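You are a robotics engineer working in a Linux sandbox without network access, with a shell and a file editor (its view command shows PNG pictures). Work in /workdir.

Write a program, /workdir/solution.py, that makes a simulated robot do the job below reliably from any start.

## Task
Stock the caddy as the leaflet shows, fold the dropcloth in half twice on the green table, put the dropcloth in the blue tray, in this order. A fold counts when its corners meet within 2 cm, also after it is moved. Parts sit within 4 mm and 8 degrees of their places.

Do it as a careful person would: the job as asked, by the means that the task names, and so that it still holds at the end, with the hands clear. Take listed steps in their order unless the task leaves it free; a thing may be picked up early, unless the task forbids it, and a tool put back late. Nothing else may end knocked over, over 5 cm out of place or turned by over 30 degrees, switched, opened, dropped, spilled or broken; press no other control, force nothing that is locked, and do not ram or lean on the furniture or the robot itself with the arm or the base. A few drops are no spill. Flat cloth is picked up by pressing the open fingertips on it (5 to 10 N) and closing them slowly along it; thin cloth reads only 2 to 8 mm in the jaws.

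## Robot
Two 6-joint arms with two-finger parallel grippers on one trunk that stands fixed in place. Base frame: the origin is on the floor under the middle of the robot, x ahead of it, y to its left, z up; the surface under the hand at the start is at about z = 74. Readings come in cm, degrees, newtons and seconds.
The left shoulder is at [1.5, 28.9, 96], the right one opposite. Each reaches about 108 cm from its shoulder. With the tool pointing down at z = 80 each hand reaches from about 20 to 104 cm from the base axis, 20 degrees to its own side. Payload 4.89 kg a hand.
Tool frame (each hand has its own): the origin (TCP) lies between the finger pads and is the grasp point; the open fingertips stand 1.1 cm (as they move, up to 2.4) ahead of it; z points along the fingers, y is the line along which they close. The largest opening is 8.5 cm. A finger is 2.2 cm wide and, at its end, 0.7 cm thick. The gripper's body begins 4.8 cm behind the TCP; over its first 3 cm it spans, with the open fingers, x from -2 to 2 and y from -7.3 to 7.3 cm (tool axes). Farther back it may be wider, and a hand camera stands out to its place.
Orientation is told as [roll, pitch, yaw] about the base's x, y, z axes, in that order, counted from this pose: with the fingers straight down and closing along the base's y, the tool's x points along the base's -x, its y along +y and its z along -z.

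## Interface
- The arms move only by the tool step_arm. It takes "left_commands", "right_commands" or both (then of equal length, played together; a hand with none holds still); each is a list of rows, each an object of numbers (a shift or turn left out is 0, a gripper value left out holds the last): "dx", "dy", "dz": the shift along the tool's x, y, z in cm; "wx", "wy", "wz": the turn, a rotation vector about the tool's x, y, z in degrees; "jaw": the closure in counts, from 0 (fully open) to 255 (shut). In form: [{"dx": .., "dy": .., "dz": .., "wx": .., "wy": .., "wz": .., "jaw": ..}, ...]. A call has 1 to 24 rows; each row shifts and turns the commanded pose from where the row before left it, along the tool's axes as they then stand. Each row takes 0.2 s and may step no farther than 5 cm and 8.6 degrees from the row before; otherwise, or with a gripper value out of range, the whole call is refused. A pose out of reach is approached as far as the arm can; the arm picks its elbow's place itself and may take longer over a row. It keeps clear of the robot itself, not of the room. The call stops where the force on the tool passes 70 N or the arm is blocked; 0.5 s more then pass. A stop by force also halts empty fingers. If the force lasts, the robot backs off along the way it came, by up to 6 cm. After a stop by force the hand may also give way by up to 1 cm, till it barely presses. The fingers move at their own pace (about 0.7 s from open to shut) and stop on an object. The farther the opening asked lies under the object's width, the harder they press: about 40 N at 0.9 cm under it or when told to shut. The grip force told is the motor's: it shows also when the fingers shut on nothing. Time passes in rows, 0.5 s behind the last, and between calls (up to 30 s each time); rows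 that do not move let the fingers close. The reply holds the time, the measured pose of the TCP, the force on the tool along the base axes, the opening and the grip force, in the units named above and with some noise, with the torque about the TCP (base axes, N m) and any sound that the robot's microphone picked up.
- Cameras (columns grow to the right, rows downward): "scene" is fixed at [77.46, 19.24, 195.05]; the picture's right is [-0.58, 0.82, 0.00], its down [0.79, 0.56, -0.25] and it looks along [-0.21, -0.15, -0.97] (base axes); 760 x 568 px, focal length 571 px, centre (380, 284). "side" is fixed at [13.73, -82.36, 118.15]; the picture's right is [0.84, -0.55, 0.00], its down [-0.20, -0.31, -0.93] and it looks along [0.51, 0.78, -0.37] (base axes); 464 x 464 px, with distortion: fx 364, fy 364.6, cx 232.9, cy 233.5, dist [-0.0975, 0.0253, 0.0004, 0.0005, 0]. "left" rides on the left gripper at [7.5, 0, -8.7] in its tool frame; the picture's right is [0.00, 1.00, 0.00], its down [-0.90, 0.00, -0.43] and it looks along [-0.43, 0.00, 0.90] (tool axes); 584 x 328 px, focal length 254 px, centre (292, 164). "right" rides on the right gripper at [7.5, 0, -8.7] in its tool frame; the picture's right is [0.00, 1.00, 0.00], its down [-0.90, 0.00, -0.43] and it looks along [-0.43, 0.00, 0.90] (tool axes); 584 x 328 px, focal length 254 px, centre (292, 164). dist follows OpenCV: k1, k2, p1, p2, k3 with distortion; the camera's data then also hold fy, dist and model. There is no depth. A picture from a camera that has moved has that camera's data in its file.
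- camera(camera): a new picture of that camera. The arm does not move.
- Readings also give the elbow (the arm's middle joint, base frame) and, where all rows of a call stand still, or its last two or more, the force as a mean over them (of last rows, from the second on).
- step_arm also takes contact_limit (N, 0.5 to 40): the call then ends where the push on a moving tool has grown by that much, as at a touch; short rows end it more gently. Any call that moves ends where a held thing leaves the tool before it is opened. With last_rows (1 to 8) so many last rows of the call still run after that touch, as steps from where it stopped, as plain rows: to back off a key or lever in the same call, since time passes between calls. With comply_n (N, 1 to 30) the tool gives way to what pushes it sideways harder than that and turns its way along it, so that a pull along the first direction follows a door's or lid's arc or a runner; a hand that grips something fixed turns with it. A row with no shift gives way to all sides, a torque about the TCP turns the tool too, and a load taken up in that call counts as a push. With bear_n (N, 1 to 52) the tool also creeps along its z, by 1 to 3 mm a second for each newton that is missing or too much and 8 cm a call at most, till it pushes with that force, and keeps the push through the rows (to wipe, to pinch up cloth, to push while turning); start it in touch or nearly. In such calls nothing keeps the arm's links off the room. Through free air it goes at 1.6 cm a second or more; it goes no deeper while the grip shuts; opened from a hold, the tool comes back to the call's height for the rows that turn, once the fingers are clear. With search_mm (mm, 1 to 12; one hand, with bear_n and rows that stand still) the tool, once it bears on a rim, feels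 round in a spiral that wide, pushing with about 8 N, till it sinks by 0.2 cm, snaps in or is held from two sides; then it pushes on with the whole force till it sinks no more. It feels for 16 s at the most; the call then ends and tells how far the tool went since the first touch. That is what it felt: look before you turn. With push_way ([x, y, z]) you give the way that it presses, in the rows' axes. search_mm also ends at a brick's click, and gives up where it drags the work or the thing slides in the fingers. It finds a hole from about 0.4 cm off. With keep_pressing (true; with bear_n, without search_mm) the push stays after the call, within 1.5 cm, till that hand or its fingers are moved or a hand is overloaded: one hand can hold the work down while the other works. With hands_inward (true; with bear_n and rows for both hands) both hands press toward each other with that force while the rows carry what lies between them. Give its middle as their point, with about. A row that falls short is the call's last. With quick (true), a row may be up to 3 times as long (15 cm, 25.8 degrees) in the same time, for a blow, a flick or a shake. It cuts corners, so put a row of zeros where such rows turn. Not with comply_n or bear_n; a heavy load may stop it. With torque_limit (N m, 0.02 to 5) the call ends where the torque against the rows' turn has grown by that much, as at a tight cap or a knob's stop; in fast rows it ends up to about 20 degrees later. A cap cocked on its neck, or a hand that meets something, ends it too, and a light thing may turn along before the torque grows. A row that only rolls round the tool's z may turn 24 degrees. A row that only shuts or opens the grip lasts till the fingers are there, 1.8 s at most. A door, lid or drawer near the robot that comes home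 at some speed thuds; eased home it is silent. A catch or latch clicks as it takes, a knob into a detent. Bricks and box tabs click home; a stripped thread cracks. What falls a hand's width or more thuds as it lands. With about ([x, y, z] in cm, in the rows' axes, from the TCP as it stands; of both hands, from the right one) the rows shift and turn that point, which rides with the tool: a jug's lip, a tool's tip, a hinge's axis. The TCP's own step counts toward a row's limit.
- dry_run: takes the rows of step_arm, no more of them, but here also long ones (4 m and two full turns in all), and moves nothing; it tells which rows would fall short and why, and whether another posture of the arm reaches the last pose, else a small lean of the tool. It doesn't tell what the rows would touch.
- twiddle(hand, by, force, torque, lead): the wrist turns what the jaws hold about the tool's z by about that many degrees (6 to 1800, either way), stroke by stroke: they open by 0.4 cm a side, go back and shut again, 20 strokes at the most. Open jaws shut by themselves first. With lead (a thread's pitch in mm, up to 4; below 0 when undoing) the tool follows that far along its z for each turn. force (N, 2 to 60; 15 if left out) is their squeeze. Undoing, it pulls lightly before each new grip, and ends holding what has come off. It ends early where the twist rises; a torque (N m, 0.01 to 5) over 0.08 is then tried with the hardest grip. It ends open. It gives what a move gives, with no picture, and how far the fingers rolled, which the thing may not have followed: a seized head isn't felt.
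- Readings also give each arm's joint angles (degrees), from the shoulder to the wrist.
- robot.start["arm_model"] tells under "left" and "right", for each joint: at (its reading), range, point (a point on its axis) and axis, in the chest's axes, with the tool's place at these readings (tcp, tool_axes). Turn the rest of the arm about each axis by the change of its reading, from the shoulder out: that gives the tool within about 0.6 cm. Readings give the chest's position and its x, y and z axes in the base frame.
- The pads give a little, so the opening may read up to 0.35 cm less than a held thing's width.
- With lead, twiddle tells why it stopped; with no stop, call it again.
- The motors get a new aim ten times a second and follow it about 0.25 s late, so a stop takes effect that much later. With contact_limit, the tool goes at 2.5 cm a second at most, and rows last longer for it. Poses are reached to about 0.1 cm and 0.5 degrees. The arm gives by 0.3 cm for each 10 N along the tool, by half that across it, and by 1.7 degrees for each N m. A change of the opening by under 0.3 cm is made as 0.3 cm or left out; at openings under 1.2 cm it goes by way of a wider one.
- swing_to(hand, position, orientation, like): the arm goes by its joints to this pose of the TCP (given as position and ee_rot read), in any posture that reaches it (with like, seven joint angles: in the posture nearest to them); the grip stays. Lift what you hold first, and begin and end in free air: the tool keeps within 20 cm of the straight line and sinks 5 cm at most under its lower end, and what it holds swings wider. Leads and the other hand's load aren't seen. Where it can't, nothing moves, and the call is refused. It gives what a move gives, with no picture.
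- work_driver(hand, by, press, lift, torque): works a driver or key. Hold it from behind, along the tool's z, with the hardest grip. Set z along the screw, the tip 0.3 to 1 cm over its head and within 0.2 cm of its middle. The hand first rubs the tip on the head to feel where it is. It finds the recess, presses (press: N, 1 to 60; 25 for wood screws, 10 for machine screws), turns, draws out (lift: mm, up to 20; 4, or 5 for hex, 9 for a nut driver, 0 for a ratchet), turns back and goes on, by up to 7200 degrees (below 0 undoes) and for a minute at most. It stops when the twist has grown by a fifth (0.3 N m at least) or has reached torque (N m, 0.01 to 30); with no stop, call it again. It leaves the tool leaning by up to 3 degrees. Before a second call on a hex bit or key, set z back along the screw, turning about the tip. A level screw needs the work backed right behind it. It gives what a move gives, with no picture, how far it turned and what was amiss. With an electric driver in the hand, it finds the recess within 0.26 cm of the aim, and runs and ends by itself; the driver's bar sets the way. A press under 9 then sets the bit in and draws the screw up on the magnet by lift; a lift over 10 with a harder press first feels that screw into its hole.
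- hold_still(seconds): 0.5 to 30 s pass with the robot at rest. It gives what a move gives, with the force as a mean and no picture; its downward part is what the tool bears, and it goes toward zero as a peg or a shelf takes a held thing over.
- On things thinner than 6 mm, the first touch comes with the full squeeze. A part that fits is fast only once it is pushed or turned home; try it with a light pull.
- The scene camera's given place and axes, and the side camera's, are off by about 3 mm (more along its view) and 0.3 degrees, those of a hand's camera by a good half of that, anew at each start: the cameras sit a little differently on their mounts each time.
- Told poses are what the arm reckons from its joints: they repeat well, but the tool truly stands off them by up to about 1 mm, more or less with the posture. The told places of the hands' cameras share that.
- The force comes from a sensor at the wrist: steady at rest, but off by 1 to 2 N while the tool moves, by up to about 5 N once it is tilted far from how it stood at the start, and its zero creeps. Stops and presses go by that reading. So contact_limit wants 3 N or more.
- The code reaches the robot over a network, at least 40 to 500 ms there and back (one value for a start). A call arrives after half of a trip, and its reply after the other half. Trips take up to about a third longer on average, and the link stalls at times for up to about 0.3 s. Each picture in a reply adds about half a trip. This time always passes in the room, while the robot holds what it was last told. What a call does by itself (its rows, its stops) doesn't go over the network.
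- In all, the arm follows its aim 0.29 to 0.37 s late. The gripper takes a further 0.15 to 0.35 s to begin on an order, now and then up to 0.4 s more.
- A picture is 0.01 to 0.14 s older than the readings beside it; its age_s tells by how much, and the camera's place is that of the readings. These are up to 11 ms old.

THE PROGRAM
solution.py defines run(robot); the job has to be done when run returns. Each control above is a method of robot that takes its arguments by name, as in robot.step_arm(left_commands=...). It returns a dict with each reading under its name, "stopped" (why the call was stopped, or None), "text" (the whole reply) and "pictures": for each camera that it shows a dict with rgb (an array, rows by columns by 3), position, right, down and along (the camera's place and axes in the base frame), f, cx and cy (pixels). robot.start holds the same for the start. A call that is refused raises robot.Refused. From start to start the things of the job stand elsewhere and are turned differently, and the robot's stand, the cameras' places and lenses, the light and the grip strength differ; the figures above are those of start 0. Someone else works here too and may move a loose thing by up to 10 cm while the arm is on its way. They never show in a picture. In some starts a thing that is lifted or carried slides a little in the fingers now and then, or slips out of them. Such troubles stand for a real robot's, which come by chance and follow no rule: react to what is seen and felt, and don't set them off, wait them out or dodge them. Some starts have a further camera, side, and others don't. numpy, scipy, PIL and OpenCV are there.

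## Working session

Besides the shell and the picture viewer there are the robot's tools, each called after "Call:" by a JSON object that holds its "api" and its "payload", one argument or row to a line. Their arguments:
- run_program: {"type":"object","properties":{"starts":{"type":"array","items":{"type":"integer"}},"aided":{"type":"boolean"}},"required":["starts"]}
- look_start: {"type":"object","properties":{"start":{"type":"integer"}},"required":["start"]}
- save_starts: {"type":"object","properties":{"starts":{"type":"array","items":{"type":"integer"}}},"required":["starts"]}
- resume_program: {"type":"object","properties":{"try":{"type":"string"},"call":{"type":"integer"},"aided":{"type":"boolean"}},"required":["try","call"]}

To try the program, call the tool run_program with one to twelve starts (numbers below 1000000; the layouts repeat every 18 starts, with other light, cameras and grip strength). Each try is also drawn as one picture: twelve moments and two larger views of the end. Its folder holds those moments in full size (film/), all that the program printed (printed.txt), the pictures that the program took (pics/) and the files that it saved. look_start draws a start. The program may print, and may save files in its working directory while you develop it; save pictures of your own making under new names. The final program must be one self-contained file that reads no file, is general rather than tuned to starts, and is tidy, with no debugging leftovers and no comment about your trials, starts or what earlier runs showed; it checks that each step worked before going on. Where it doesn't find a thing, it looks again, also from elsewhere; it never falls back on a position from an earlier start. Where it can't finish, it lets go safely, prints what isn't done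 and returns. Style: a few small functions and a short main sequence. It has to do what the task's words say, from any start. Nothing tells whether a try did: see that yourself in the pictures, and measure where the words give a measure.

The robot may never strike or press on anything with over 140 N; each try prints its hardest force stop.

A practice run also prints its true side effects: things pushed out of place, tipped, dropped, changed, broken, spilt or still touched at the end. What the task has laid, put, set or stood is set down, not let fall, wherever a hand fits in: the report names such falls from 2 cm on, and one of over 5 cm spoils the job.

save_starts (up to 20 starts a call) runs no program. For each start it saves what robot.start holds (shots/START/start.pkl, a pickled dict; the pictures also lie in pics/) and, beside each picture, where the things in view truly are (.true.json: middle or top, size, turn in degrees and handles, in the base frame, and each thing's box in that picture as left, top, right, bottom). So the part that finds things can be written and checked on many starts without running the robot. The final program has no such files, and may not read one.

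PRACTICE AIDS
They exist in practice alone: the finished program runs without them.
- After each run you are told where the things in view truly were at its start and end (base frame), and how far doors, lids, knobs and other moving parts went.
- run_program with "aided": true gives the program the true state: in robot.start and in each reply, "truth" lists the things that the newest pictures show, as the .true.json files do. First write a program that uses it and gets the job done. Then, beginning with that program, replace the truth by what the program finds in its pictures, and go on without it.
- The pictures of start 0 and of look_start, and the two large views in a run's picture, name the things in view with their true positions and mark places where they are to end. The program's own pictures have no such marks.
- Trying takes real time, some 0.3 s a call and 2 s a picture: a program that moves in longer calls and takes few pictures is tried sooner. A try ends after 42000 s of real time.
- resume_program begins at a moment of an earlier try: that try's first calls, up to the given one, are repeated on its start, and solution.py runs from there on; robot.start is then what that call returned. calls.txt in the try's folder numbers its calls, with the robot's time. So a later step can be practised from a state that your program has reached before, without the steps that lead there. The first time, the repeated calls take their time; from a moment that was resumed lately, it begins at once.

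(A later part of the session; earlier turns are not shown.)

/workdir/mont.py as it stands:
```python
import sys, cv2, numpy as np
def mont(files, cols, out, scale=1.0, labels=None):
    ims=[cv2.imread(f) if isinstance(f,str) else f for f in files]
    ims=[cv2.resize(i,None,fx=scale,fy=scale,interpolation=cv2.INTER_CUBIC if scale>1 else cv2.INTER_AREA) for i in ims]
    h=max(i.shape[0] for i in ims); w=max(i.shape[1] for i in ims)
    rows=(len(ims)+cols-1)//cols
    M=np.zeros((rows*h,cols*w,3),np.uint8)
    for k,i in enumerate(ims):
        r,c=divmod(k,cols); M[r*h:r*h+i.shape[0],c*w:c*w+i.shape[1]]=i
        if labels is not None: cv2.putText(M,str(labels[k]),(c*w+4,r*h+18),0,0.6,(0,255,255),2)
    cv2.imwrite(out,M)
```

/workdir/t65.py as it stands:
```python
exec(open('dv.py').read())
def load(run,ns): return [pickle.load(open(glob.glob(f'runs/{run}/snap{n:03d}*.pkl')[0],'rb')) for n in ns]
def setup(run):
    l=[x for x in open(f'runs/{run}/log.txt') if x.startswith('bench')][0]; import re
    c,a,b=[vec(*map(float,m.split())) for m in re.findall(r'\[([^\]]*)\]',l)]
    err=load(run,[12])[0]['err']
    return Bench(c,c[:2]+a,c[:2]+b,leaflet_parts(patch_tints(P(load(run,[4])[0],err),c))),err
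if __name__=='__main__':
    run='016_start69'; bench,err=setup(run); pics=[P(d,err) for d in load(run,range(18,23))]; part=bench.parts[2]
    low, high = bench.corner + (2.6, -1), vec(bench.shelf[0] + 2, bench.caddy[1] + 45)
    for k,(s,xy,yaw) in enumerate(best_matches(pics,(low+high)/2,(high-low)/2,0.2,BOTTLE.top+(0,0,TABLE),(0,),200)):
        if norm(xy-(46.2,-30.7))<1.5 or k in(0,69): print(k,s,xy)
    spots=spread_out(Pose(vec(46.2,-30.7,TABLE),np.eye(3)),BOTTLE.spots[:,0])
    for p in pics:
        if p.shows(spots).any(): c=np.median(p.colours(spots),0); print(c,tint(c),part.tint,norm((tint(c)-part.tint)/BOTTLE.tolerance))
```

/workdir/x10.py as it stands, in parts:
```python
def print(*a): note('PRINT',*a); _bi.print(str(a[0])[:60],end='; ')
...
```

```bash
cd /workdir && cat src/p2_vision.py src/p3_parts.py
```

```text
# ---------------------------------------------------------------- pictures

PRIOR_WEIGHT = 2.0


class Picture:
    """A picture from a hand's camera, with the fingers masked out."""

    def __init__(self, data, tool, width):
        self.rgb = np.asarray(data["rgb"], np.float32)
        self.tool = tool
        self.told = Pose(vec(*data["position"]), np.array([data[k] for k in ("right", "down", "along")]).T)
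        self.focal, self.centre = data["f"], vec(data["cx"], data["cy"])
        self.correct(np.zeros(6))
        self.free = np.ones(self.rgb.shape[:2], np.uint8)
        for finger in spread_out(tool, finger_sections(width)):
            for pair in zip(finger, finger[1:]):
                self.hide(np.concatenate(pair))
        self.free = cv2.erode(self.free, np.ones((11, 11), np.uint8))

    def hide(self, corners):
        """Mask out a convex body."""
        cv2.fillConvexPoly(self.free, cv2.convexHull(self.pixels(corners).clip(-2e4, 2e4).astype(np.int32)), 0)

    def correct(self, error):
        """Allow for the camera's shift and turn on its mount."""
        self.eye = self.told.place + self.told.axes @ error[:3]
        self.axes = self.told.axes @ turn(error[3:])
        return self

    def pixels(self, points):
        local = (points - self.eye) @ self.axes
        return self.centre + self.focal * local[..., :2] / np.maximum(local[..., 2:], 0.1)

    def shows(self, points, solids=()):
        """Which points are in the picture and hidden neither by the fingers nor by the solids."""
        seen = sample(self.free, self.pixels(points), cv2.BORDER_CONSTANT) > 0
        if solids:
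            sight = points[:, None] + unit(self.eye - points)[:, None] * np.arange(0.6, 16, 0.4)[:, None]
            seen &= gap(sight, solids).min(1) > 0.15
        return seen

    def colours(self, points):
        return sample(self.rgb, self.pixels(points))


def sample(image, pixels, border=cv2.BORDER_REPLICATE):
    grid = (pixels - 0.5).reshape(len(pixels), -1, 2).astype(np.float32)
    values = cv2.remap(image, grid, None, cv2.INTER_LINEAR, borderMode=border)
    return values.reshape(pixels.shape[:-1] + image.shape[2:])


def level_grid(centre, half, z, cell):
    """Points of a level grid; its rows run along x and its columns along y."""
    x, y = (c + np.arange(-h, h + cell / 2, cell) for c, h in zip(centre, half))
    return np.stack(np.meshgrid(x, y, [z], indexing="ij"), -1)[:, :, 0]


def edge_directions(picture, grid):
    """The doubled direction of the colour edges on a grid, as complex numbers no longer than 1."""
    image = np.log(cv2.GaussianBlur(picture.rgb, (0, 0), 0.8) + 12)
    view = sample(image, picture.pixels(grid))
    slope = np.gradient(view, axis=0) + 1j * np.gradient(view, axis=1)
    energy = (np.abs(slope) ** 2).sum(-1)
    seen = picture.shows(grid)
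    noise = 12 * np.median(energy[seen]) if seen.any() else 1
    return seen * (slope ** 2).sum(-1) / (energy + noise + 1e-9), seen.astype(np.float32)


def match_level(pictures, grid, outline, yaws):
    """For each yaw and grid point: how many pieces of a level outline lie on edges, and how many are seen."""
    cell = grid[1, 0, 0] - grid[0, 0, 0]
    field, cover = map(sum, zip(*(edge_directions(picture, grid) for picture in pictures)))
    size = int(norm(outline[..., :2]).max() / cell) + 1
    sums = []
    for yaw in yaws:
        edges = placed(outline, (0, 0), yaw)
        along = unit(edges[:, 1] - edges[:, 0]) @ (1, 1j, 0)
        kernel = np.zeros((2 * size + 1,) * 2, complex)
        kernel[tuple(np.round(edges[:, 0, :2].T / cell).astype(int) + size)] = -along ** 2
        sums.append((correlate(field.real, kernel.real) + correlate(field.imag, kernel.imag),
                     np.maximum(correlate(cover, np.abs(kernel)), 0.7 * np.abs(kernel).sum())))
    return np.array(sums)


def correlate(image, kernel):
    return cv2.filter2D(image.astype(np.float32), -1, kernel.astype(np.float32), borderType=cv2.BORDER_CONSTANT)


def best_matches(pictures, centre, half, cell, outline, yaws=(0,), count=1):
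    """The best separate places in a region for an outline made of level edges, as (score, xy, yaw)."""
    grid = level_grid(centre, np.add(half, norm(outline[..., :2]).max()), 0, cell)
    levels = np.round(outline[:, 0, 2] * 2)
    sums = sum(match_level(pictures, grid + vec(0, 0, part[:, 0, 2].mean()), part, yaws)
               for part in (outline[levels == level] for level in set(levels)))
    scores = sums[:, 0] / sums[:, 1]
    score = np.where((np.abs(grid[..., :2] - centre) <= half).all(-1), scores.max(0), -1)
    matches = []
    for _ in range(count):
        peak = np.unravel_index(score.argmax(), score.shape)
        matches.append((score[peak], grid[peak][:2], yaws[scores.argmax(0)[peak]]))
        score[norm(grid - grid[peak]) < 1.5] = -1
    return matches


def nearest_edges(picture, edges, reach):
    """For each edge piece: the colour edge across it in the picture, its normal and its weight."""
    pixels = picture.pixels(edges)
    along = unit(pixels[:, 1] - pixels[:, 0])
    normal = along @ [[0, 1], [-1, 0]]
    steps = np.arange(-reach - 1.5, reach + 1.6, 0.5)
    strip = normal[:, None, None] * steps[:, None, None] + along[:, None, None] * vec(-2, -1, 0, 1, 2)[:, None]
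    profile = sample(picture.rgb, pixels[:, :1, None] + strip).mean(2)
    slope, steps = norm(profile[:, 4:] - profile[:, :-4]), steps[2:-2]
    before, middle, after = slope[:, :-2], slope[:, 1:-1], slope[:, 2:]
    peaks = middle * (middle >= np.maximum(before, after)) * np.exp(-(steps[1:-1] / reach) ** 2)
    best = np.arange(len(edges)), peaks.argmax(1)
    offset = steps[1:-1][best[1]] + 0.25 * ((after - before) / (2 * middle - before - after + 1e-6))[best].clip(-1, 1)
    weight = (peaks[best] > 0) * middle[best] ** 2 / (middle[best] ** 2 + 8 ** 2)
    return pixels[:, 0] + normal * offset[:, None], normal, weight


def fit_edges(model, guess, spread, solids=(), reaches=(5, 3, 2)):
    """Fit the numbers of model(numbers) -> [(picture, edge pieces)] to the pictures' edges.

    Returns the numbers and the share of the visible edge pieces that agree with them.
    """
    numbers = np.array(guess, float)

    def misfits(trial):
        return np.concatenate([((picture.pixels(edges[seen, 0]) - target) * normal).sum(1)
                               for (picture, edges), (seen, target, normal, _) in zip(model(trial), found)])

    for reach in reaches:
        found = []
        for picture, edges in model(numbers):
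            seen = picture.shows(edges[:, 0], solids)
            found.append((seen, *(values[seen] for values in nearest_edges(picture, edges, reach))))
        weight = np.concatenate([entry[3] for entry in found])
        if len(weight) < 15:
            return numbers, 0.0
        for _ in range(4):
            misfit = misfits(numbers)
            slopes = np.transpose([(misfits(numbers + step) - misfit) * 100 for step in np.diag(spread) / 100])
            trust = weight / (1 + (misfit * 4 / reach) ** 2)
            curvature = slopes.T * trust @ slopes + np.eye(len(numbers)) * PRIOR_WEIGHT
            pull = slopes.T * trust @ misfit + (numbers - guess) / spread * PRIOR_WEIGHT
            numbers = numbers - np.linalg.solve(curvature, pull) * spread
    return numbers, float(np.mean(weight * (np.abs(misfits(numbers)) < 1.2)))


# ---------------------------------------------------------------- the caddy and its parts

Shape = namedtuple("Shape", "half radius height top spots tolerance width depth flank", defaults=[None])

POT = Shape((0, 0), 2.17, 5.8, np.concatenate([ring(1.81, 5.84), ring(2.19, 5.78)]), ring(1.2, 5.8),
            (0.22, 0.22, 2.5), 4.48, 2.2, line((-2, -1, 0.55), (-2, 1, 0.55), 0.2))
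SLEEVE = Shape((0, 0), 1.745, 10, np.concatenate([ring(1.74, 10), ring(0.44, 9.83, count=12)]), ring(1.1, 10),
               (0.32, 0.4, 2.5), 3.5, 3.6, line((-1.7, 0, 1), (-1.7, 0, 9)))
BOTTLE = Shape((0, 0), 1.78, 10, ring(1.055, 10), ring(0.6, 10), (0.4, 0.8, 9), 3.5, 4.8,
               line((-1, 0, 8.8), (-1, 0, 9.7), 0.1))
TAPE = Shape((0, 0), 5.0, 3.6, np.concatenate([ring(5, 3.6, count=72), ring(3.8, 3.6)]), ring(4.45, 3.6),
             (0.25, 0.25, 2.5), 1.24, 1.7)
BLOCK = Shape((4.62, 1.24), 0, 6.6, frame(4.62, 1.24, 6.56), frame(3.5, 0.6, 6.6), (0.1, 0.12, 1.2), 2.5, 3.0)

WELL_X, WELLS_Y = -4.6, (9.6, 3.2, -3.2, -9.6)
HUB, SLOT, PEGS = (4.0, 0.0), (3.8, -10.0), ((6.8, 9.81), (1.0, 9.81))
CADDY_FLOOR, CADDY_TOP = TABLE + 0.9, TABLE + 3.0
SHELF_TOP = TABLE + 10.0
GOOD_FIT, FAIR_FIT = 0.8, 0.52
RESTING = (1, 1, 0.01, 0.03, 0.03, 5)
CADDY_FRONT = np.concatenate([frame(0.81, 2.6, CADDY_TOP, -8.13, y) for y in WELLS_Y]
                             + [ring(2.3, CADDY_TOP, WELL_X, y, 32) for y in WELLS_Y]
                             + [frame(3.8, 13.02, CADDY_TOP, -5.41)])
CADDY_EDGES = np.concatenate([CADDY_FRONT, ring(3.62, TABLE + 2.35, *HUB), ring(1.95, TABLE + 2.35, *HUB, 32),
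                              line((9.2, -7, CADDY_FLOOR), (9.2, 13, CADDY_FLOOR)),
                              line((-1, 13, CADDY_FLOOR), (9.2, 13, CADDY_FLOOR))])


def tint(colour):
    """Redness, blueness and brightness of a colour, on a log scale."""
    red, green, blue = np.log(np.moveaxis(colour, -1, 0) + 4)
    return np.stack([red - green, blue - green, (red + green + blue) / 3], -1)


def patch_tints(picture, caddy):
    """The tints of the colour patches in front of the wells."""
    spots = [placed(frame(0.4, 2, CADDY_TOP, -8.13, y)[:, 0], caddy[:2], caddy[2]) for y in WELLS_Y]
    return tint(np.array([np.median(picture.colours(points), axis=0) for points in spots]))


def outline(shape, eye):
    """The edges of a part that can be seen from eye, all in the part's own frame."""
    body = 7.6 if shape is BOTTLE else 4.2 if shape is POT else shape.height
    if shape is BLOCK:
        foot = frame(*shape.half, 0.05)
        corners = [vec(4.6, 1.16) * sign for sign in product((-1, 1), repeat=2)]
        corners = [corner for corner in corners if ((eye[:2] - corner) * corner > 0).any()]
    else:
        foot = ring(shape.radius, 0.05, count=72)
        aside = np.degrees(np.arccos(min(1, shape.radius / norm(eye[:2]))))
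        corners = [shape.radius * toward(heading(eye) + side * aside) for side in (-1, 1) if aside]
    outward = (foot[:, 1] - foot[:, 0])[:, [1, 0]] * (1, -1)
    foot = foot[(outward * (eye - foot[:, 0])[:, :2]).sum(1) > 0]
    return np.concatenate([shape.top, foot] + [line((*c, 0), (*c, body)) for c in corners])


def fit_part(pictures, shape, pose, spread, solids=()):
    """Refine a part's pose (the middle of its foot, and its axes); returns it with the fit's quality.

    The spread allows for shifts and turns along the tool's axes and for a squeeze between its fingers.
    """
    outlines = [outline(shape, (picture.eye - pose.place) @ pose.axes) for picture in pictures]
    tcp, (_, across, _) = pictures[0].tool.place, pictures[0].tool.axes.T
    axes = pictures[0].tool.axes if len(spread) > 6 else np.eye(3)
    pivot = tcp if len(spread) > 6 else pose.place

    def moved(numbers):
        rotation = turn(axes @ numbers[3:6])
        return Pose(pivot + axes @ numbers[:3] + rotation @ (pose.place - pivot), rotation @ pose.axes)

    def model(numbers):
        trial = moved(numbers)
        shapes = [spread_out(trial, edges) for edges in outlines]
        return [(picture, edges - numbers[6:].sum() * ((edges - tcp) @ across)[..., None] * across)
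                for picture, edges in zip(pictures, shapes)]

    guess = vec(np.zeros(6), spread[6:])
    numbers, quality = fit_edges(model, guess, vec(*spread), solids, (7, 5, 3, 2))
    return moved(numbers), quality


def best_fit(pictures, shape, poses, spread, solids=()):
    """Fit a part from the first guess and, unless that fit is clearly good, from all the others too."""
    best = fit_part(pictures, shape, poses[0], spread, solids)
    if best[1] > GOOD_FIT:
        return best
    other = max((fit_part(pictures, shape, pose, spread, solids) for pose in poses[1:]), key=lambda fit: fit[1])
    return other if other[1] > best[1] + 0.04 else best


def lies(pose):
    return pose.axes[2, 2] < 0.5


def middle_of(shape, pose):
    return pose.place + pose.axes[:, 2] * shape.height / 2


def resting(shape, xy, yaw, lying):
    """The pose of a part with its middle over a place on the table; lying, it has its top toward the yaw."""
    axes = spin(yaw) @ turn([0, 90 * lying, 0])
    return Pose(vec(xy, TABLE + (shape.radius if lying else shape.height / 2)) - axes[:, 2] * shape.height / 2, axes)


def colour_miss(pictures, part, pose):
    """Under 1 if a thing at this pose has the part's colour and not a rival's; glare washes a colour out."""
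    spots = spread_out(pose, (part.shape.flank if lies(pose) else part.shape.spots)[:, 0])
    views = [picture.colours(spots)[picture.shows(spots)] for picture in pictures]
    colours = [np.median(view, axis=0) for view in views if len(view) >= 8]
    if not colours:
        return 9
    colour = np.median([colour for colour in colours if colour.max() <= 235] or colours, axis=0)
    misses = norm((tint(colour) - [part.tint, *part.rivals]) / part.shape.tolerance)
    return misses[0] / (2.6 if colour.max() > 235 else 1.15 + 0.6 * lies(pose)) if misses[0] == misses.min() else 9


def find_resting(pictures, part, lying, centre, half, cell):
    """Poses at which such a part stands, or else lies on its side, in a region; the best come first."""
    shape, found = part.shape, []
    edges = frame(shape.height / 2, shape.radius, shape.radius) if lying else shape.top
    yaws = range(-90, 90, 4) if lying or shape is BLOCK else (0,)
    flips = range(0, 360, 90 if shape is POT else 180) if lying else (0,)
    for score, xy, yaw in best_matches(pictures, centre, half, cell, edges + (0, 0, TABLE), yaws, 100):
        guesses = [[resting(shape, xy + shift, yaw + flip, lying) for shift in around(0.45)] for flip in flips]
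        if (score > 0.2 and len(found) < 12 + 4 * len(flips)
                and min(colour_miss(pictures, part, poses[0]) for poses in guesses) < 1):
            for poses in guesses:
                pose, quality = best_fit(pictures, shape, poses, RESTING)
                pose = resting(shape, middle_of(shape, pose)[:2], heading(pose.axes[:, 1]) - 90, lying)
                found.append((score + quality - (0.15 * colour_miss(pictures, part, pose) if lying else 0), pose))
    note("found", part.name, lying, [(round(score, 2), middle_of(shape, pose)[:2], heading(pose.axes[:, 1]) - 90) for score, pose in sorted(found, key=lambda entry: -entry[0])[:3]])
    return [pose for score, pose in sorted(found, key=lambda entry: -entry[0]) if score > (0.8 if lying else 1)]


def around(distance):
    return [vec(0, 0)] + [distance * toward(angle) for angle in (0, 180, 90, 270, 45, 225, 135, 315)]


def find_in_hand(picture, shape, held):
    """A held part's pose in the tool frame, starting from its last known one, and the fit's quality."""
    tool = picture.tool
    guesses = [Pose(turn([0, lean, 0]) @ held.place + (shift, 0, slide), turn([0, lean, 0]) @ held.axes)
               for lean, shift in ((0, 0), (0, -0.5), (0, 0.5), (-8, 0), (8, 0), (-16, 0), (16, 0))
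               for slide in (0, 0.5, 1, 1.5, 2, 2.5)]
    spread = (0.2, 0.05, 0.15, 0.3, 1, 2 if shape is TAPE else 0.3, 0.06 if shape is TAPE else 1e-4)
    pose, quality = best_fit([picture], shape, [compose(tool, guess) for guess in guesses], spread)
    return relative(tool, pose), quality


def find_caddy(pictures, centre, half):
    """The caddy's x, y and yaw in a region, or None."""
    _, xy, yaw = best_matches(pictures, centre, half, 0.2, CADDY_FRONT, range(-45, 46, 3))[0]
    caddy, quality = fit_caddy(pictures, vec(xy, yaw))
    note("caddy found", caddy, quality)
    return caddy if quality > 0.6 else None


def fit_caddy(pictures, caddy, solids=()):
    def model(numbers):
        return [(picture, placed(CADDY_EDGES, numbers[:2], numbers[2])) for picture in pictures]

    return fit_edges(model, caddy, vec(1, 1, 3), solids, (7, 5, 3, 2))


def calibrate(pictures, caddy):
    """The caddy's pose and how the camera sits on its mount, from views of the caddy from several sides."""
    def model(numbers):
        return [(picture.correct(numbers[3:]), placed(CADDY_EDGES, numbers[:2], numbers[2])) for picture in pictures]

    spread = vec(1, 1, 3, 0.2, 0.2, 0.2, 0.3, 0.3, 0.3)
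    numbers, quality = fit_edges(model, vec(caddy, np.zeros(6)), spread, (), (7, 5, 3, 2))
    note("calibrated", numbers, quality)
    if quality < 0.65:
        raise Setback("the views of the caddy do not agree")
    return numbers[:3], numbers[3:]


def find_furniture(pictures, caddy):
    """The table's near right corner and the middle of the leaflet shelf's front edge."""
    corner = np.concatenate([line((0, 0, TABLE), (0, 50, TABLE)), line((0, 0, TABLE), (35, 0, TABLE))])
    table = best_matches(pictures, caddy[:2] + (-19, -24), (9, 11), 0.25, corner)[0][1]
    grid = level_grid(table + (48, 23), (8, 14), SHELF_TOP - 1.8, 0.2)
    brightness = np.ma.masked_array([tint(picture.colours(grid))[..., 2] for picture in pictures],
                                    [~picture.shows(grid) for picture in pictures])
    out_of_shade = np.ma.median(brightness[:, 4:] - brightness[:, :-4], axis=(0, 2))
    front = grid[out_of_shade.argmax(), 0, 0]
    ends = np.concatenate([line((0, 22.4, SHELF_TOP), (3.5, 22.4, SHELF_TOP), 0.2),
                           line((0, -22.4, SHELF_TOP), (2, -22.4, SHELF_TOP), 0.2),
                           line((0, 20.4, SHELF_TOP), (0, 22.4, SHELF_TOP), 0.2)])
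    return table, best_matches(pictures, vec(front, table[1] + 23), (0.08, 10), 0.15, ends)[0][1]
```

```bash
cd /workdir && cat t45.py && cat dv.py && cat ds.py && python3 t45.py 3 1 037_start173:1,2,3,4,5,6,7,8,9
```

```text
exec(open('dv.py').read())
import sys
# usage: ncols zoom run:snap ...  full frames
ims=[]; z=float(sys.argv[2])
for a in sys.argv[3:]:
    run,ns=a.split(':')
    for n in ns.split(','):
        f=glob.glob(f'runs/{run}*/snap{int(n):03d}*.pkl')[0]; d=pickle.load(open(f,'rb')); im=bgr(d); p=P(d)
        im=(255*(im/255)**0.75).astype(np.uint8); im=cv2.resize(im,None,fx=z,fy=z,interpolation=cv2.INTER_AREA if z<1 else cv2.INTER_CUBIC)
        for t in thing(d,'dropcloth'):
            for u,v in p.pixels(np.array(t['own_corners'])): cv2.circle(im,(int(u*z),int(v*z)),3,(255,0,255),1)
        cv2.putText(im,'%s %s %s %s w%.2f'%(run[-3:],n,d['tag'],d['hand'][0],d['w']),(4,14),0,0.5,(255,255,255)); ims.append(im)
n=int(sys.argv[1])
while len(ims)%n: ims.append(ims[0]*0)
cv2.imwrite('v/a.png',np.vstack([np.hstack(ims[i:i+n]) for i in range(0,len(ims),n)]))
import glob
def note(*a): pass
for f in sorted(glob.glob('/workdir/src/p[1-8]*.py')): exec(compile(open(f).read(),f,'exec'))
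from ds import *
from mont import mont
import time
np.set_printoptions(precision=2,suppress=True,linewidth=200)
def P(d,err=None): return Picture(d['pic'],Pose(*d['tcp']),d['w']).correct(d.get('err',np.zeros(6)) if err is None else err)
def draw(pic,edges,solids=(),gain=1,s=2,col=(0,0,255),im=None):
    if im is None: im=cv2.resize((np.clip(pic.rgb[:,:,::-1]*gain/255,0,1)**0.7*255).astype(np.uint8),None,fx=s,fy=s,interpolation=cv2.INTER_CUBIC)
    for u,v in pic.pixels(edges[pic.shows(edges[:,0],solids),0]): cv2.circle(im,(int(u*s*16-8),int(v*s*16-8)),10,col,-1,cv2.LINE_AA,4)
    return im
def bench_at(cx,cy): return Bench(vec(cx,cy,0),vec(cx-13.4,cy-19.9),vec(cx+35.8,cy+3),[])
def show_sheet(pics,bench,sheet=None,c=None,half=(30,36),cell=0.15,marks=()):
    grid=level_grid(bench.corner+(30,62),half,TABLE+0.2,cell)
    acc=np.zeros(grid.shape); n=np.zeros(grid.shape[:2])
    for p in pics:
        s=p.shows(grid); acc+=p.colours(grid)*s[...,None]; n+=s
    im=np.ascontiguousarray((acc/np.maximum(n,1)[...,None]).astype(np.uint8)[:,:,::-1])
    px=lambda xy:tuple(int(v) for v in ((xy[:2]-grid[0,0,:2])/cell)[::-1])
    if sheet:
        for q in sheet.outline[::3]: cv2.circle(im,px(q),0,(0,0,255))
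        for t in sheet.tips: cv2.line(im,px(t.xy),px(t.xy+3*t.inward),(255,0,0),1); cv2.putText(im,'%d'%(t.quality*100),px(t.xy-2*t.inward),0,0.4,(0,255,255))
        cv2.putText(im,'%d %s'%(sheet.area,sheet.whole),(4,14),0,0.45,(255,255,255))
    if c is not None:
        for k,q in enumerate(c): cv2.circle(im,px(vec(*q)),3,(255,0,255),1)
    for q in marks: cv2.circle(im,px(vec(*q)),6,(0,255,0),2)
    return im
import pickle,glob,numpy as np,cv2
def snaps(start,tag='',run='007'):
    out=[]
    for f in sorted(glob.glob(f'runs/{run}_start{start}/snap*_{tag}*.pkl')):
        d=pickle.load(open(f,'rb')); d['file']=f; p=d['pic']
        d['pic']={k:(np.array(v,float) if isinstance(v,(list,tuple)) else v) for k,v in p.items()}; out.append(d)
    return out
def bgr(d): return np.ascontiguousarray(d['pic']['rgb'][:,:,::-1])
def thing(d,n): return [t for t in d['truth'] if t['name'].startswith(n)]Traceback (most recent call last):
  File "/workdir/t45.py", line 10, in <module>
    for t in thing(d,'dropcloth'):
             ~~~~~^^^^^^^^^^^^^^^
  File "/workdir/ds.py", line 9, in thing
    def thing(d,n): return [t for t in d['truth'] if t['name'].startswith(n)]
                                       ~^^^^^^^^^
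TypeError: 'NoneType' object is not iterable
```

View /workdir/v/a.png

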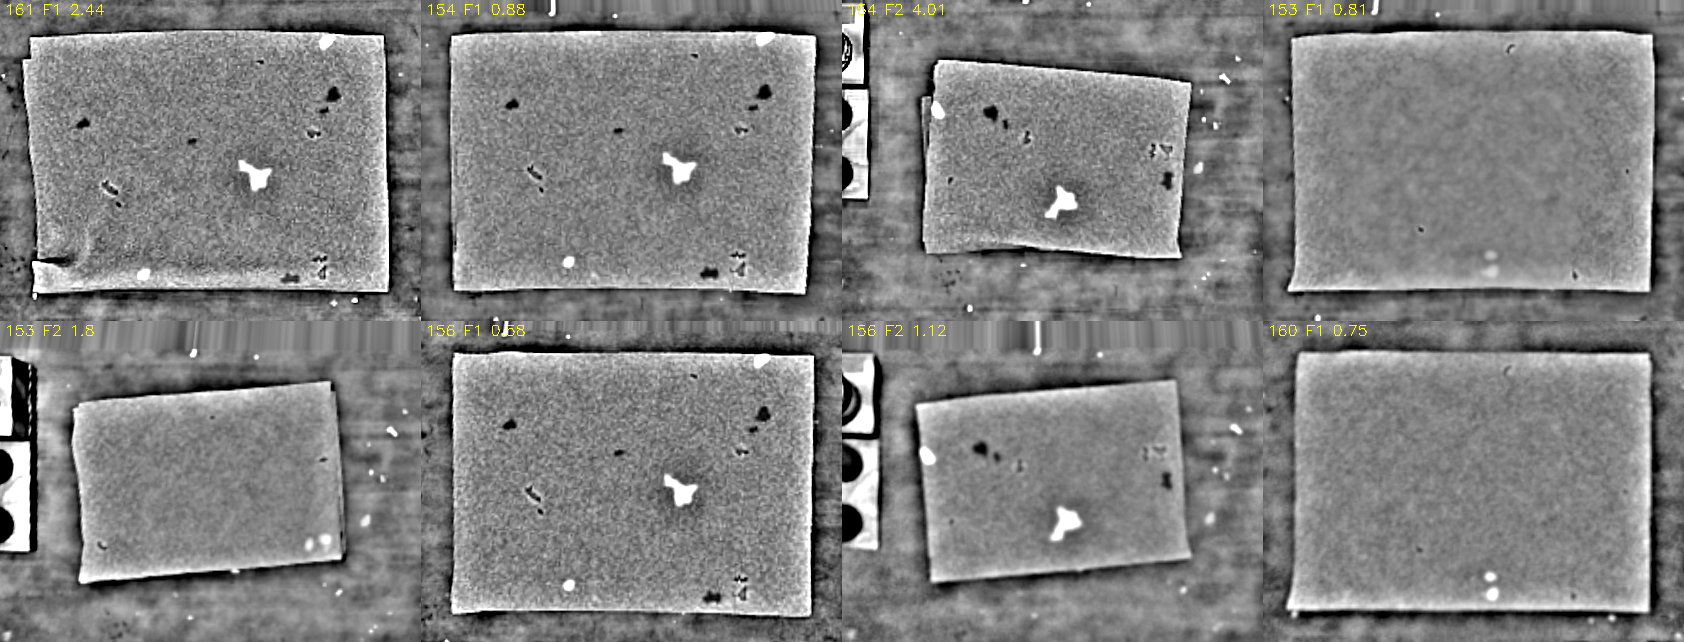

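```bash
cd /workdir && sed -i "s/for t in d\['truth'\] if/for t in d['truth'] or [] if/" ds.py && python3 t45.py 3 0.9 037_start173:1,2,3,4,5,6,7,8,9; grep -h "^bench" runs/037*/log.txt runs/036*/log.txt runs/027*/log.txt runs/026*/log.txt | cut -c1-70
```

```text
bench [ 44.01 -28.06   0.02] [-13.4 -19.9] [35.92  3.  ]
bench [ 54.03 -22.96   0.03] [-13.4 -19.9] [35.92  3.  ]
bench [ 33.96 -23.05   0.02] [-13.4 -19.9] [36.07  3.  ]
bench [ 38.89 -33.03  -0.  ] [-13.4 -19.9] [35.92  3.  ]
bench [ 38.98 -28.07  -0.1 ] [-13.4 -19.9] [35.92  3.  ]
bench [ 39.03 -37.95   0.09] [-13.4 -19.9] [35.92  3.  ]
bench [ 54.01 -32.96   0.07] [-13.4 -19.9] [35.92  3.  ]
bench [ 39.   -33.06   0.01] [-13.4 -19.9] [35.92  1.35]
bench [ 49.04 -33.05   0.11] [-13.4 -19.9] [35.92  3.  ]
bench [ 48.93 -37.93  -0.04] [-13.4 -19.9] [35.92  3.  ]
bench [ 54.03 -37.99   0.09] [-13.4 -19.9] [35.87  3.  ]
bench [ 44.11 -32.95  -0.05] [-27.4 -19.9] [12.72 12.45]
bench [ 53.96 -33.08  -0.05] [-13.4 -19.9] [35.92  3.  ]
bench [ 38.97 -32.9    0.04] [-13.4 -19.9] [35.92  3.15]
bench [ 49.05 -32.99   0.12] [-13.4 -19.9] [35.92  3.  ]
bench [ 49.01 -37.93   0.09] [-13.4 -19.9] [35.92  3.  ]
bench [ 53.99 -38.03   0.11] [-13.4 -19.9] [35.92  3.  ]
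bench [ 43.96 -33.01  -0.07] [-13.4 -19.9] [35.92  3.  ]
bench [ 54.03 -48.09   0.13] [-13.4 -19.9] [35.87  3.  ]
bench [ 39.   -48.05   0.07] [-13.4 -19.9] [35.92  3.  ]
bench [ 49.04 -33.07  -0.04] [-13.4 -19.9] [35.87  3.  ]
bench [ 39.03 -47.87   0.2 ] [-13.4 -19.9] [35.92  3.  ]
bench [ 43.91 -37.89  -0.05] [-13.4 -19.9] [35.92  3.  ]
bench [ 43.98 -32.93   0.01] [-13.4 -19.9] [35.92  3.  ]
bench [ 43.94 -28.01   0.06] [-13.4 -19.9] [35.92  3.  ]
bench [ 34.08 -23.07   0.11] [-13.4 -19.9] [35.72  3.  ]
bench [ 39.1  -27.95  -0.25] [-13.4 -19.9] [35.87  2.85]
bench [ 39.02 -37.96  -0.01] [-13.4 -19.9] [35.92  2.85]
bench [ 53.87 -32.98  -0.02] [-13.4 -19.9] [35.92  3.  ]
bench [ 38.87 -33.    -0.04] [-13.4 -19.9] [35.92  3.15]
bench [ 48.94 -32.99  -0.  ] [-13.4 -19.9] [35.92  3.  ]
bench [ 44.1  -33.03   0.06] [-13.4 -19.9] [35.92  3.  ]
bench [ 54.02 -47.88   0.01] [-13.4 -19.9] [35.92  3.  ]
bench [ 48.89 -32.95   0.03] [-13.4 -19.9] [35.87  3.  ]
bench [ 44.03 -37.98   0.12] [-13.4 -19.9] [35.92  3.  ]
bench [ 44.11 -33.     0.17] [-13.4 -19.9] [35.92  3.  ]
bench [ 43.89 -27.98   0.05] [-13.4 -19.9] [35.92  3.  ]
bench [ 54.1  -22.96   0.1 ] [-13.4 -19.9] [35.87  3.  ]
bench [ 33.99 -23.08  -0.02] [-13.4 -19.9] [36.07  2.85]
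bench [ 39.07 -33.05  -0.07] [-13.4 -19.9] [35.87  3.  ]
bench [ 54.08 -33.    -0.23] [-13.4 -19.9] [35.92  3.  ]
bench [ 49.07 -38.06   0.08] [-13.4 -19.9] [35.92  3.  ]
bench [ 54.01 -38.05   0.05] [-13.4 -19.9] [35.92  3.  ]
bench [ 53.99 -47.97   0.13] [-13.4 -19.9] [35.92  3.  ]
bench [ 38.93 -47.83   0.21] [-13.4 -19.9] [35.87  3.  ]
bench [ 48.92 -33.06   0.01] [-13.4 -19.9] [35.87  3.  ]
bench [ 39.02 -48.11   0.21] [-13.4 -19.9] [35.72  3.  ]
bench [ 44.   -37.96   0.08] [-13.4 -19.9] [35.92  3.  ]
```

View /workdir/v/a.png

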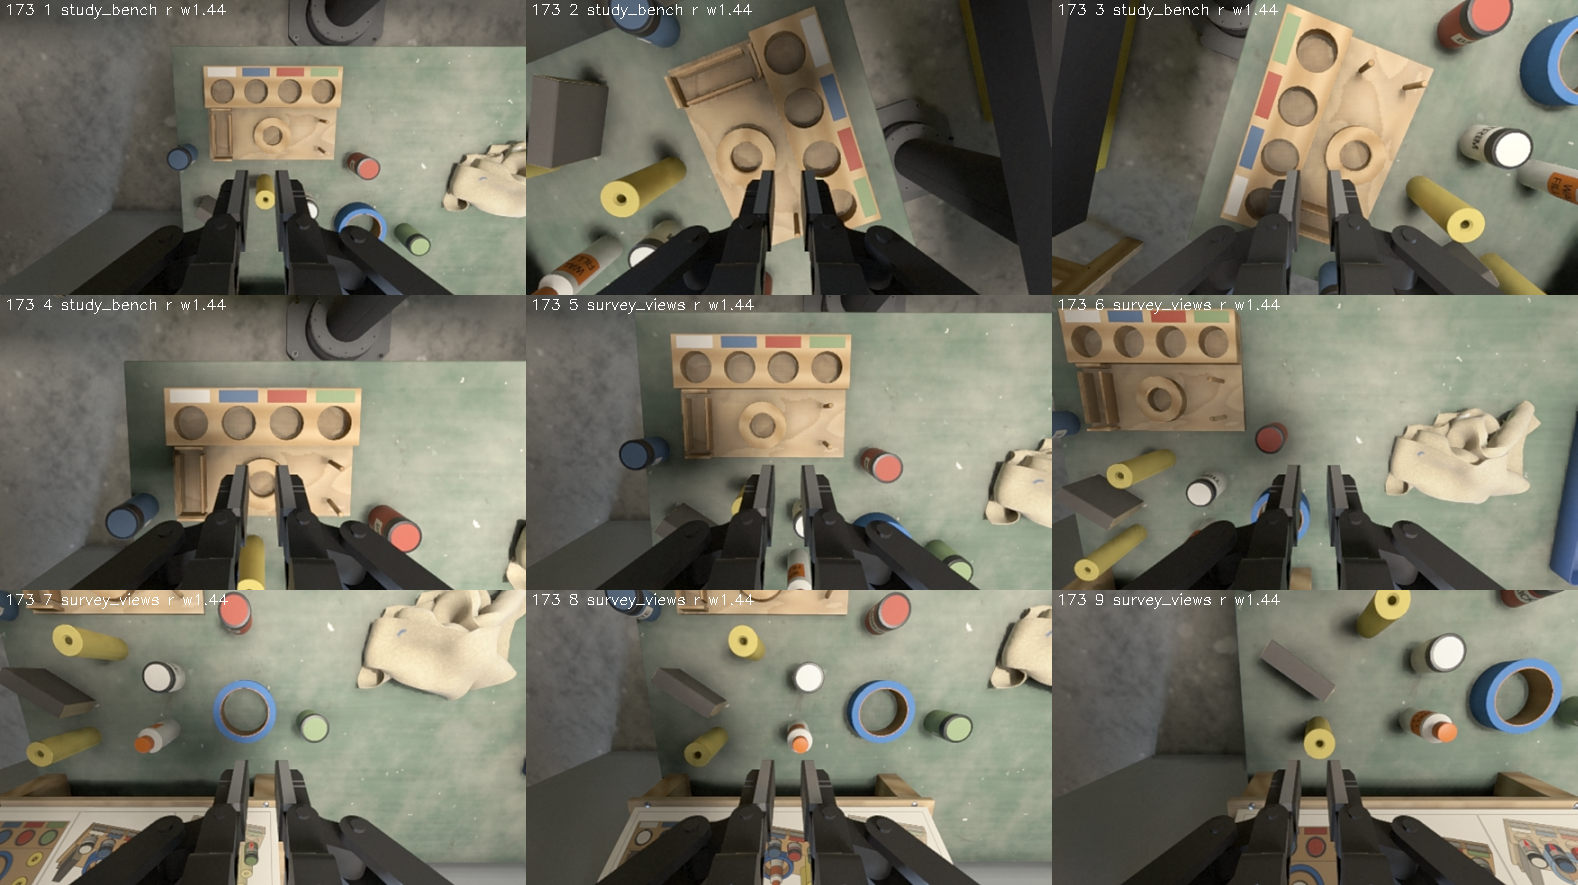

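```bash
cd /workdir && cat > t80.py <<'E'
import sys,re
for s in sys.argv[2:]:
    print('==',s); out=''; last=None
    for l in open(f'runs/{sys.argv[1]}_start{s}/log.txt'):
        w=l.split()
        if not w: continue
        if w[0]=='snap': last=w[1]
        elif w[0]=='STATE': out+='\n[%s] STATE %s %s '%(last,w[1],w[2])
        elif w[0]=='sheet': out+=' A%d@%s'%(float(w[1]),last)
        elif w[0]=='PLAN': out+='\n   ' if w[1][0] in 'thfc' else ''; out+=' '+w[1][0].upper()
        elif w[0]=='PINCH': out+=' '+' '.join('%s(%d,%d y%d)w%s'%(m[0],float(m[1]),float(m[2]),float(m[3]),m[4]) for m in re.findall(r'\((\w) \[ *([-\d.]+) +([-\d.]+) *\] ([-\d.]+) ([-\d.]+)',l))
        elif w[0]=='EASED': out+=' span%s'%w[1]
        elif w[0] in('FOLD','FIN','PRINT','IN'): out+=' {'+' '.join(l.split())[:100]+'}'
        elif w[0]=='hem': out+=' hem'+l[l.rindex('('):].strip()
    print(out.replace('\n    H',' | H'))
E
python3 t80.py 037 162 164
```

```text
== 162
 A295@48
[48] STATE 0 False 
    T l(66,28 y45)w1.12 A678@50 | H r(50,6 y-55)w0.23 span49.10 S A746@53
    T A504@55 | H l(47,6 y108)w0.88 span48.46 S A301@58
    T A774@60 | H r(50,14 y-80)w0.23 span45.82 S A448@63 | H l(61,6 y-44)w0.23 span22.99 S A788@66
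    T A656@68 | H r(59,13 y-61)w0.29 span37.06 S A429@71 | H l(59,11 y-64)w0.23 span27.91 S A1293@74
    T A736@76 | H r(44,6 y-46)w0.29 span54.61 S A543@79 | H l(61,27 y-119)w0.23 span42.13 S A658@84
[84] STATE 0 False 
    T l(53,28 y46)w0.21 A695@86 | H r(38,10 y-58)w0.81 span54.94 S A673@89 | H l(54,25 y-104)w0.23 span42.32 S A511@92
    T A776@94 | H r(53,4 y-12)w0.47 span48.71 S A581@97 | H l(53,20 y-108)w0.23 span38.50 S A1053@100 | H r(49,27 y10)w0.31 span29.48 S A1404@103 | H l(41,3 y-37)w0.29 span42.54 S A1178@106 | H r(49,29 y5)w0.29 span29.07 S A1513@109 hem(46.12 38.56) A1645@113
[113] STATE 0 False 
    T l(75,35 y-31)w0.29 A632@115 | H r(44,10 y-59)w0.57 span54.68 S A340@118 | H l(56,7 y-44)w0.29 span25.92 S A1467@121 hem(45.54 31.38) A1582@125 hem(46.12 41.67)
[125] STATE 0 True 
    F l(62,30 y101)w0.29 r(68,0 y-78)w0.29 A914@130 {FOLD 1 [25.55 25.46] [36.38 35.32] 0.60 apart 1.02}
[130] STATE 1 True 
    F l(61,8 y0)w0.23 {FIN 0.23 0.91 18.00} A499@136 {FOLD 2 [17.77 21.14] [26.89 25.27] 1.83 apart 3.91}
[136] STATE 2 False 
    T l(52,-6 y120)w0.36 A450@138 | H r(62,18 y-88)w0.39 span29.72 S A243@141 | H l(72,29 y-69)w0.29 span28.43 S A270@144
    T A555@146 | H r(58,17 y-77)w0.23 span39.90 S A711@149 | H l(48,14 y-81)w0.21 span43.04 S A879@152 | H r(50,23 y17)w1.04 span28.93 S A1529@155
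== 164
 A277@48
[48] STATE 0 False 
    T l(44,29 y33)w0.40 A679@50 | H r(46,18 y-61)w0.25 span48.70 S A373@53 | H l(45,16 y-53)w0.25 span28.72 S A1426@56
    T A580@58 | H r(39,17 y-55)w0.25 span53.36 S A483@61
    T A378@63 | H l(42,23 y81)w0.47 span44.76 S A549@66 | H r(45,-1 y121)w0.25 span47.30 S A188@69 | H l(49,11 y-43)w0.25 span29.90 S A1438@72
    T A629@74 | H r(43,7 y-33)w0.96 span54.86 S A485@77 | H l(50,34 y-137)w0.25 span42.63 S A391@80
    T A656@90
[90] STATE 0 False 
    T l(49,11 y101)w0.40 A726@92 | H r(49,9 y-72)w0.25 span49.37 S A515@95 | H l(47,9 y-37)w0.25 span26.84 S A1141@98
    T A837@100 | H r(47,7 y-28)w0.47 span50.64 S A472@103 | H l(48,31 y-114)w0.19 span41.78 S A276@106
    T A805@108 | H r(49,13 y-39)w0.40 span46.07 S A534@111 | H l(43,26 y-105)w0.00 {PRINT dropcloth: the fingers did not get a clean hold of it} A536@113 | H l(44,26 y-102)w0.19 span36.51 S A919@116 | H r(41,33 y5)w0.25 span27.56 S A1145@119 | H l(28,10 y-51)w0.19 span43.11 S A1142@122
    T A658@126
[126] STATE 0 False 
    T l(36,16 y123)w0.19 A649@128 | H r(41,9 y-45)w0.25 span54.85 S A518@131 | H l(49,30 y-102)w0.25 span40.44 S A352@134
    T A852@136 | H r(45,14 y-72)w0.31 span50.65 S A597@139
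```

```bash
cd /workdir && python3 t80.py 037 163 166 167 168 169 170 171 172; cat t76.py
```

```text
== 163
 {PRINT sample pot: the fingers did not get hold of it} A293@57
[57] STATE 0 False 
    T l(58,32 y72)w0.40 A663@59 | H r(60,13 y-49)w0.26 span48.94 S A665@62 | H l(64,15 y-52)w0.23 span27.29 S A1257@65
    T A839@67 | H r(53,13 y-42)w0.33 span54.48 S A574@70 | H l(65,13 y-44)w0.23 span27.09 S A1505@73 hem(45.86 34.74) A1592@77 hem(46.73 43.18)
[77] STATE 0 True 
    F l(74,38 y97)w0.23 r(78,7 y-82)w0.23 A915@82 {FOLD 1 [25.53 25.67] [36.1 35.4] 0.42 apart 0.92}
[82] STATE 1 True 
    F l(69,17 y0)w0.53 {FIN 0.53 0.43 32.00} A470@88 {FOLD 2 [18.03 18.35] [26.04 25.74] 0.38 apart 1.26}
[88] STATE 2 True 
    C l(74,7 y-86)w0.40 {IN TRAY (422.68 -2.00 ([[63.93 74.04]} {PRINT The job is done.}
== 166
 {PRINT sanding block: the fingers did not get hold of it} A263@61
[61] STATE 0 False 
    T l(55,22 y43)w0.71 A717@63 | H r(45,9 y-62)w0.24 span49.58 S A753@66 | H l(46,21 y-96)w0.20 span42.11 S A1449@69 | H r(38,32 y1)w0.24 span30.34 S A1464@72 | H l(41,6 y-38)w0.24 span42.18 S A1223@75 | H r(43,33 y3)w0.24 span29.05 S A1506@78 hem(41.11 39.53) A1642@88 hem(41.45 46.88)
[88] STATE 0 True 
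    F l(60,37 y95)w0.24 r(64,6 y-84)w0.24 A921@93 {FOLD 1 [25.67 25.85] [35.67 35.94] 0.33 apart 1.04}
[93] STATE 1 True 
    F l(61,12 y0)w0.56 {FIN 0.56 0.71 4.80} A469@99 {FOLD 2 [17.95 18.28] [25.93 25.94] 0.36 apart 1.07}
[99] STATE 2 True 
    C l(49,2 y-87)w0.44 {IN TRAY (434.01 -2.00 ([[40.26 44.82]} {PRINT The job is done.}
== 167
 {PRINT sample pot: it is no longer where it was} A279@56
[56] STATE 0 False 
    T l(47,19 y79)w0.36 A572@58 | H r(45,0 y-66)w0.24 span47.41 S A664@61 | H l(47,12 y-101)w0.24 span42.06 S A1311@64 | H r(43,25 y-1)w0.24 span29.33 S A1469@67 hem(46.23 42.73) A1647@77 hem(45.45 48.00)
[77] STATE 0 True 
    F l(63,28 y86)w0.28 r(61,-2 y-93)w0.28 A906@82 {FOLD 1 [25.35 25.51] [35.6 35.67] 0.42 apart 0.37}
[82] STATE 1 True 
    F l(61,3 y0)w0.40 {FIN 0.40 0.60 3.80} A455@88 {FOLD 2 [17.48 18.03] [25.76 25.63] 0.27 apart 0.52}
[88] STATE 2 True 
    C l(49,-7 y-86)w0.44 {IN TRAY (441.85 -2.00 ([[36.52 41.74]} {PRINT The job is done.}
== 168
 {PRINT sample pot: stopped in row 7 (right hand): the held thing left the tool; the commanded pose is} A293@55
[55] STATE 0 False 
    T l(64,16 y53)w0.23 A699@57 | H r(60,3 y-57)w0.23 span48.66 S A722@60 | H l(62,16 y-95)w0.20 span42.04 S A1354@63
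    T A733@65 | H r(53,6 y-61)w0.20 span53.93 S A725@68 | H l(63,4 y-50)w0.23 span28.99 S A1589@71 hem(45.69 46.66) A1644@75 hem(47.92 42.89)
[75] STATE 0 True 
    F l(74,29 y92)w0.23 r(75,-1 y-87)w0.20 A908@80 {FOLD 1 [26.03 25.21] [35.68 35.39] 0.96 apart 0.80}
[80] STATE 1 True 
    F l(69,7 y0)w0.55 {FIN 0.55 0.39 39.40} A463@86 {FOLD 2 [17.96 18.32] [25.62 25.59] 0.47 apart 1.01}
[86] STATE 2 True 
    C l(73,-2 y-85)w0.39 {IN TRAY (439.38 -2.00 ([[61.51 55.43]} {PRINT The job is done.}
== 169
 {PRINT sample pot: the fingers did not get hold of it} A272@56
[56] STATE 0 False 
    T l(51,20 y-25)w0.32 A821@58 hem(20.60 12.38) | H r(49,0 y-57)w0.23 span50.50 S A630@61 | H l(50,7 y-57)w0.23 span28.80 S A1497@64 hem(46.33 33.52) A1609@74 hem(47.98 44.38)
[74] STATE 0 True 
    F l(61,25 y98)w0.27 r(65,-5 y-81)w0.27 A911@79 {FOLD 1 [25.53 25.9 ] [35.68 35.26] 0.45 apart 0.95}
[79] STATE 1 True 
    F l(61,6 y0)w0.44 {FIN 0.44 0.80 6.80} A470@85 {FOLD 2 [18.12 18.16] [25.9 25.95] 0.25 apart 1.10}
[85] STATE 2 True 
    C l(55,-2 y-86)w0.44 {IN TRAY (438.51 -2.00 ([[36.32 55.27]} {PRINT The job is done.}
== 170
 {PRINT sample pot: the fingers did not get hold of it} {PRINT sample pot: stopped in row 8 (right hand): the held thing left the tool; the commanded pose is} {PRINT sample pot: stopped in row 8 (right hand): the held thing left the tool; the commanded pose is} {PRINT sample pot: the fingers did not get hold of it} A314@80
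[80] STATE 0 False 
    T l(61,21 y74)w1.04 A619@82 | H r(52,6 y-67)w0.24 span49.97 S A758@85 | H l(56,16 y-92)w0.19 span42.11 S A1442@88 | H r(49,28 y0)w0.24 span30.13 S A1517@91 hem(45.73 37.56) A1623@101 hem(45.16 46.91)
[101] STATE 0 True 
    F l(67,31 y101)w0.24 r(74,0 y-78)w0.24 A921@106 {FOLD 1 [25.55 25.71] [36.02 35.73] 0.40 apart 0.92}
[106] STATE 1 True 
    F l(64,7 y0)w0.29 {FIN 0.29 0.45 28.50} A459@112 {FOLD 2 [17.24 18.48] [26.12 25.58] 0.67 apart 1.10}
[112] STATE 2 True 
    C l(59,-2 y-87)w0.45 {IN TRAY (427.63 -2.00 ([[51.44 47.69]} {PRINT The job is done.}
== 171
 {PRINT tape roll: the fingers did not get hold of it} A255@55
[55] STATE 0 False 
    T l(59,19 y-4)w0.36 A766@57 | H r(59,2 y-75)w0.32 span47.51 S A490@60 | H l(61,17 y-114)w0.20 span41.55 S A1131@63 | H r(53,23 y2)w0.23 span28.91 S A1541@66 hem(46.68 36.34) A1651@70 hem(44.25 45.85)
[70] STATE 0 True 
    F l(64,25 y103)w0.29 r(71,-4 y-76)w0.29 A900@75 {FOLD 1 [24.91 25.17] [35.84 35.79] 0.26 apart 0.34}
[75] STATE 1 True 
    F l(64,1 y0)w0.43 {FIN 0.43 0.49 23.90} A451@81 {FOLD 2 [17.5 17.59] [25.85 25.64] 0.25 apart 0.45}
[81] STATE 2 True 
    C l(60,-7 y-86)w0.43 {IN TRAY (446.29 -2.00 ([[44.31 49.13]} {PRINT The job is done.}
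== 172
 A257@49
[49] STATE 0 False 
    T l(59,12 y62)w0.37 A620@51 | H r(60,-2 y-57)w0.30 span48.98 S A700@54 | H l(63,0 y-50)w0.22 span29.13 S A1115@57 | H r(51,8 y64)w0.22 span42.14 S A1114@60
    T A520@62 | H l(55,11 y53)w0.44 span54.12 S A724@65 | H r(64,-1 y111)w0.22 span41.07 S A1205@68
    T A623@70 | H l(51,5 y70)w0.22 span54.82 S A739@73 | H r(63,13 y48)w0.22 span28.88 S A1358@76 | H l(56,-8 y-32)w0.22 span42.27 S A1143@79 | H r(58,19 y2)w0.22 span29.47 S A1563@82 hem(44.70 37.59) A1622@90 hem(44.08 47.53)
[90] STATE 0 True 
    F l(71,25 y105)w0.30 r(79,-5 y-74)w0.30 A913@95 {FOLD 1 [25.54 25.43] [35.83 35.79] 0.32 apart 0.58}
[95] STATE 1 True 
    F l(69,-1 y0)w0.41 {FIN 0.41 0.63 4.50} A461@101 {FOLD 2 [17.74 17.83] [25.9 26. ] 0.24 apart 0.57}
[101] STATE 2 True 
    C l(69,-7 y-85)w0.44 {IN TRAY (437.12 -2.00 ([[49.83 44.11]} {PRINT The job is done.}
exec(open('t65.py').read().split("if __name__")[0])
import sys,re
def sightings(run):
    L=open(f'runs/{run}/log.txt').read().split('\n'); cur=[]; pose={}; tray=None
    for l in L:
        m=re.match(r'  > \S+ (\w) \d+ (\[.*?\]) (\[.*?\])',l)
        if m: pose[m.group(1)]=Pose(vec(*eval(m.group(2))),tool_axes(*eval(m.group(3))[::-1]))
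        if l.startswith('tray'):
            a=list(map(float,re.findall(r'-?\d+\.?\d*',l))); tray=Solid(vec(a[0],a[1]),a[2],vec(a[3],a[4])-0.6,2,74,78); cur=[]
        if l.startswith('  snap') and 'look_down' in l and tray: cur.append((int(l.split()[1]),l.split()[3]))
        if l.startswith('CLOTH seen'): op=float(l.split('))')[1].split()[0])
        if l.startswith('IN TRAY'): cur=[]
        if l.startswith('sheet'):
            hands={h for _,h in cur}; holder=pose['l' if 'r' in hands else 'r'] if len(hands)==1 else None
            yield [n for n,_ in cur],holder,tray,float(l.split()[1]),op; cur=[]
def redo(run,bench,ns,holder,tray):
    bench.tray=tray; pics=[P(d) for d in load(run,ns)]
    if holder:
        for p in pics: p.hide(spread_out(holder,hand_points(1)))
    return pics,see_cloth(pics,bench)
if __name__=='__main__':
  for s in sys.argv[2:]:
    run=f'{sys.argv[1]}_start{s}'; bench,err=setup(run); out=[]
    for ns,holder,tray,area,op in sightings(run):
        pics,sh=redo(run,bench,ns,holder,tray); a=sh.area if sh else 0
        hem=sh is not None and find_hem(sh) is not None
        if abs(a-area)>25 or (op>0.8 and not hem): out.append('%s %d>%d o%.2f %s'%(ns[0],area,a,op,'HEM' if hem else ''))
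    print(s,'; '.join(out),flush=True)
```

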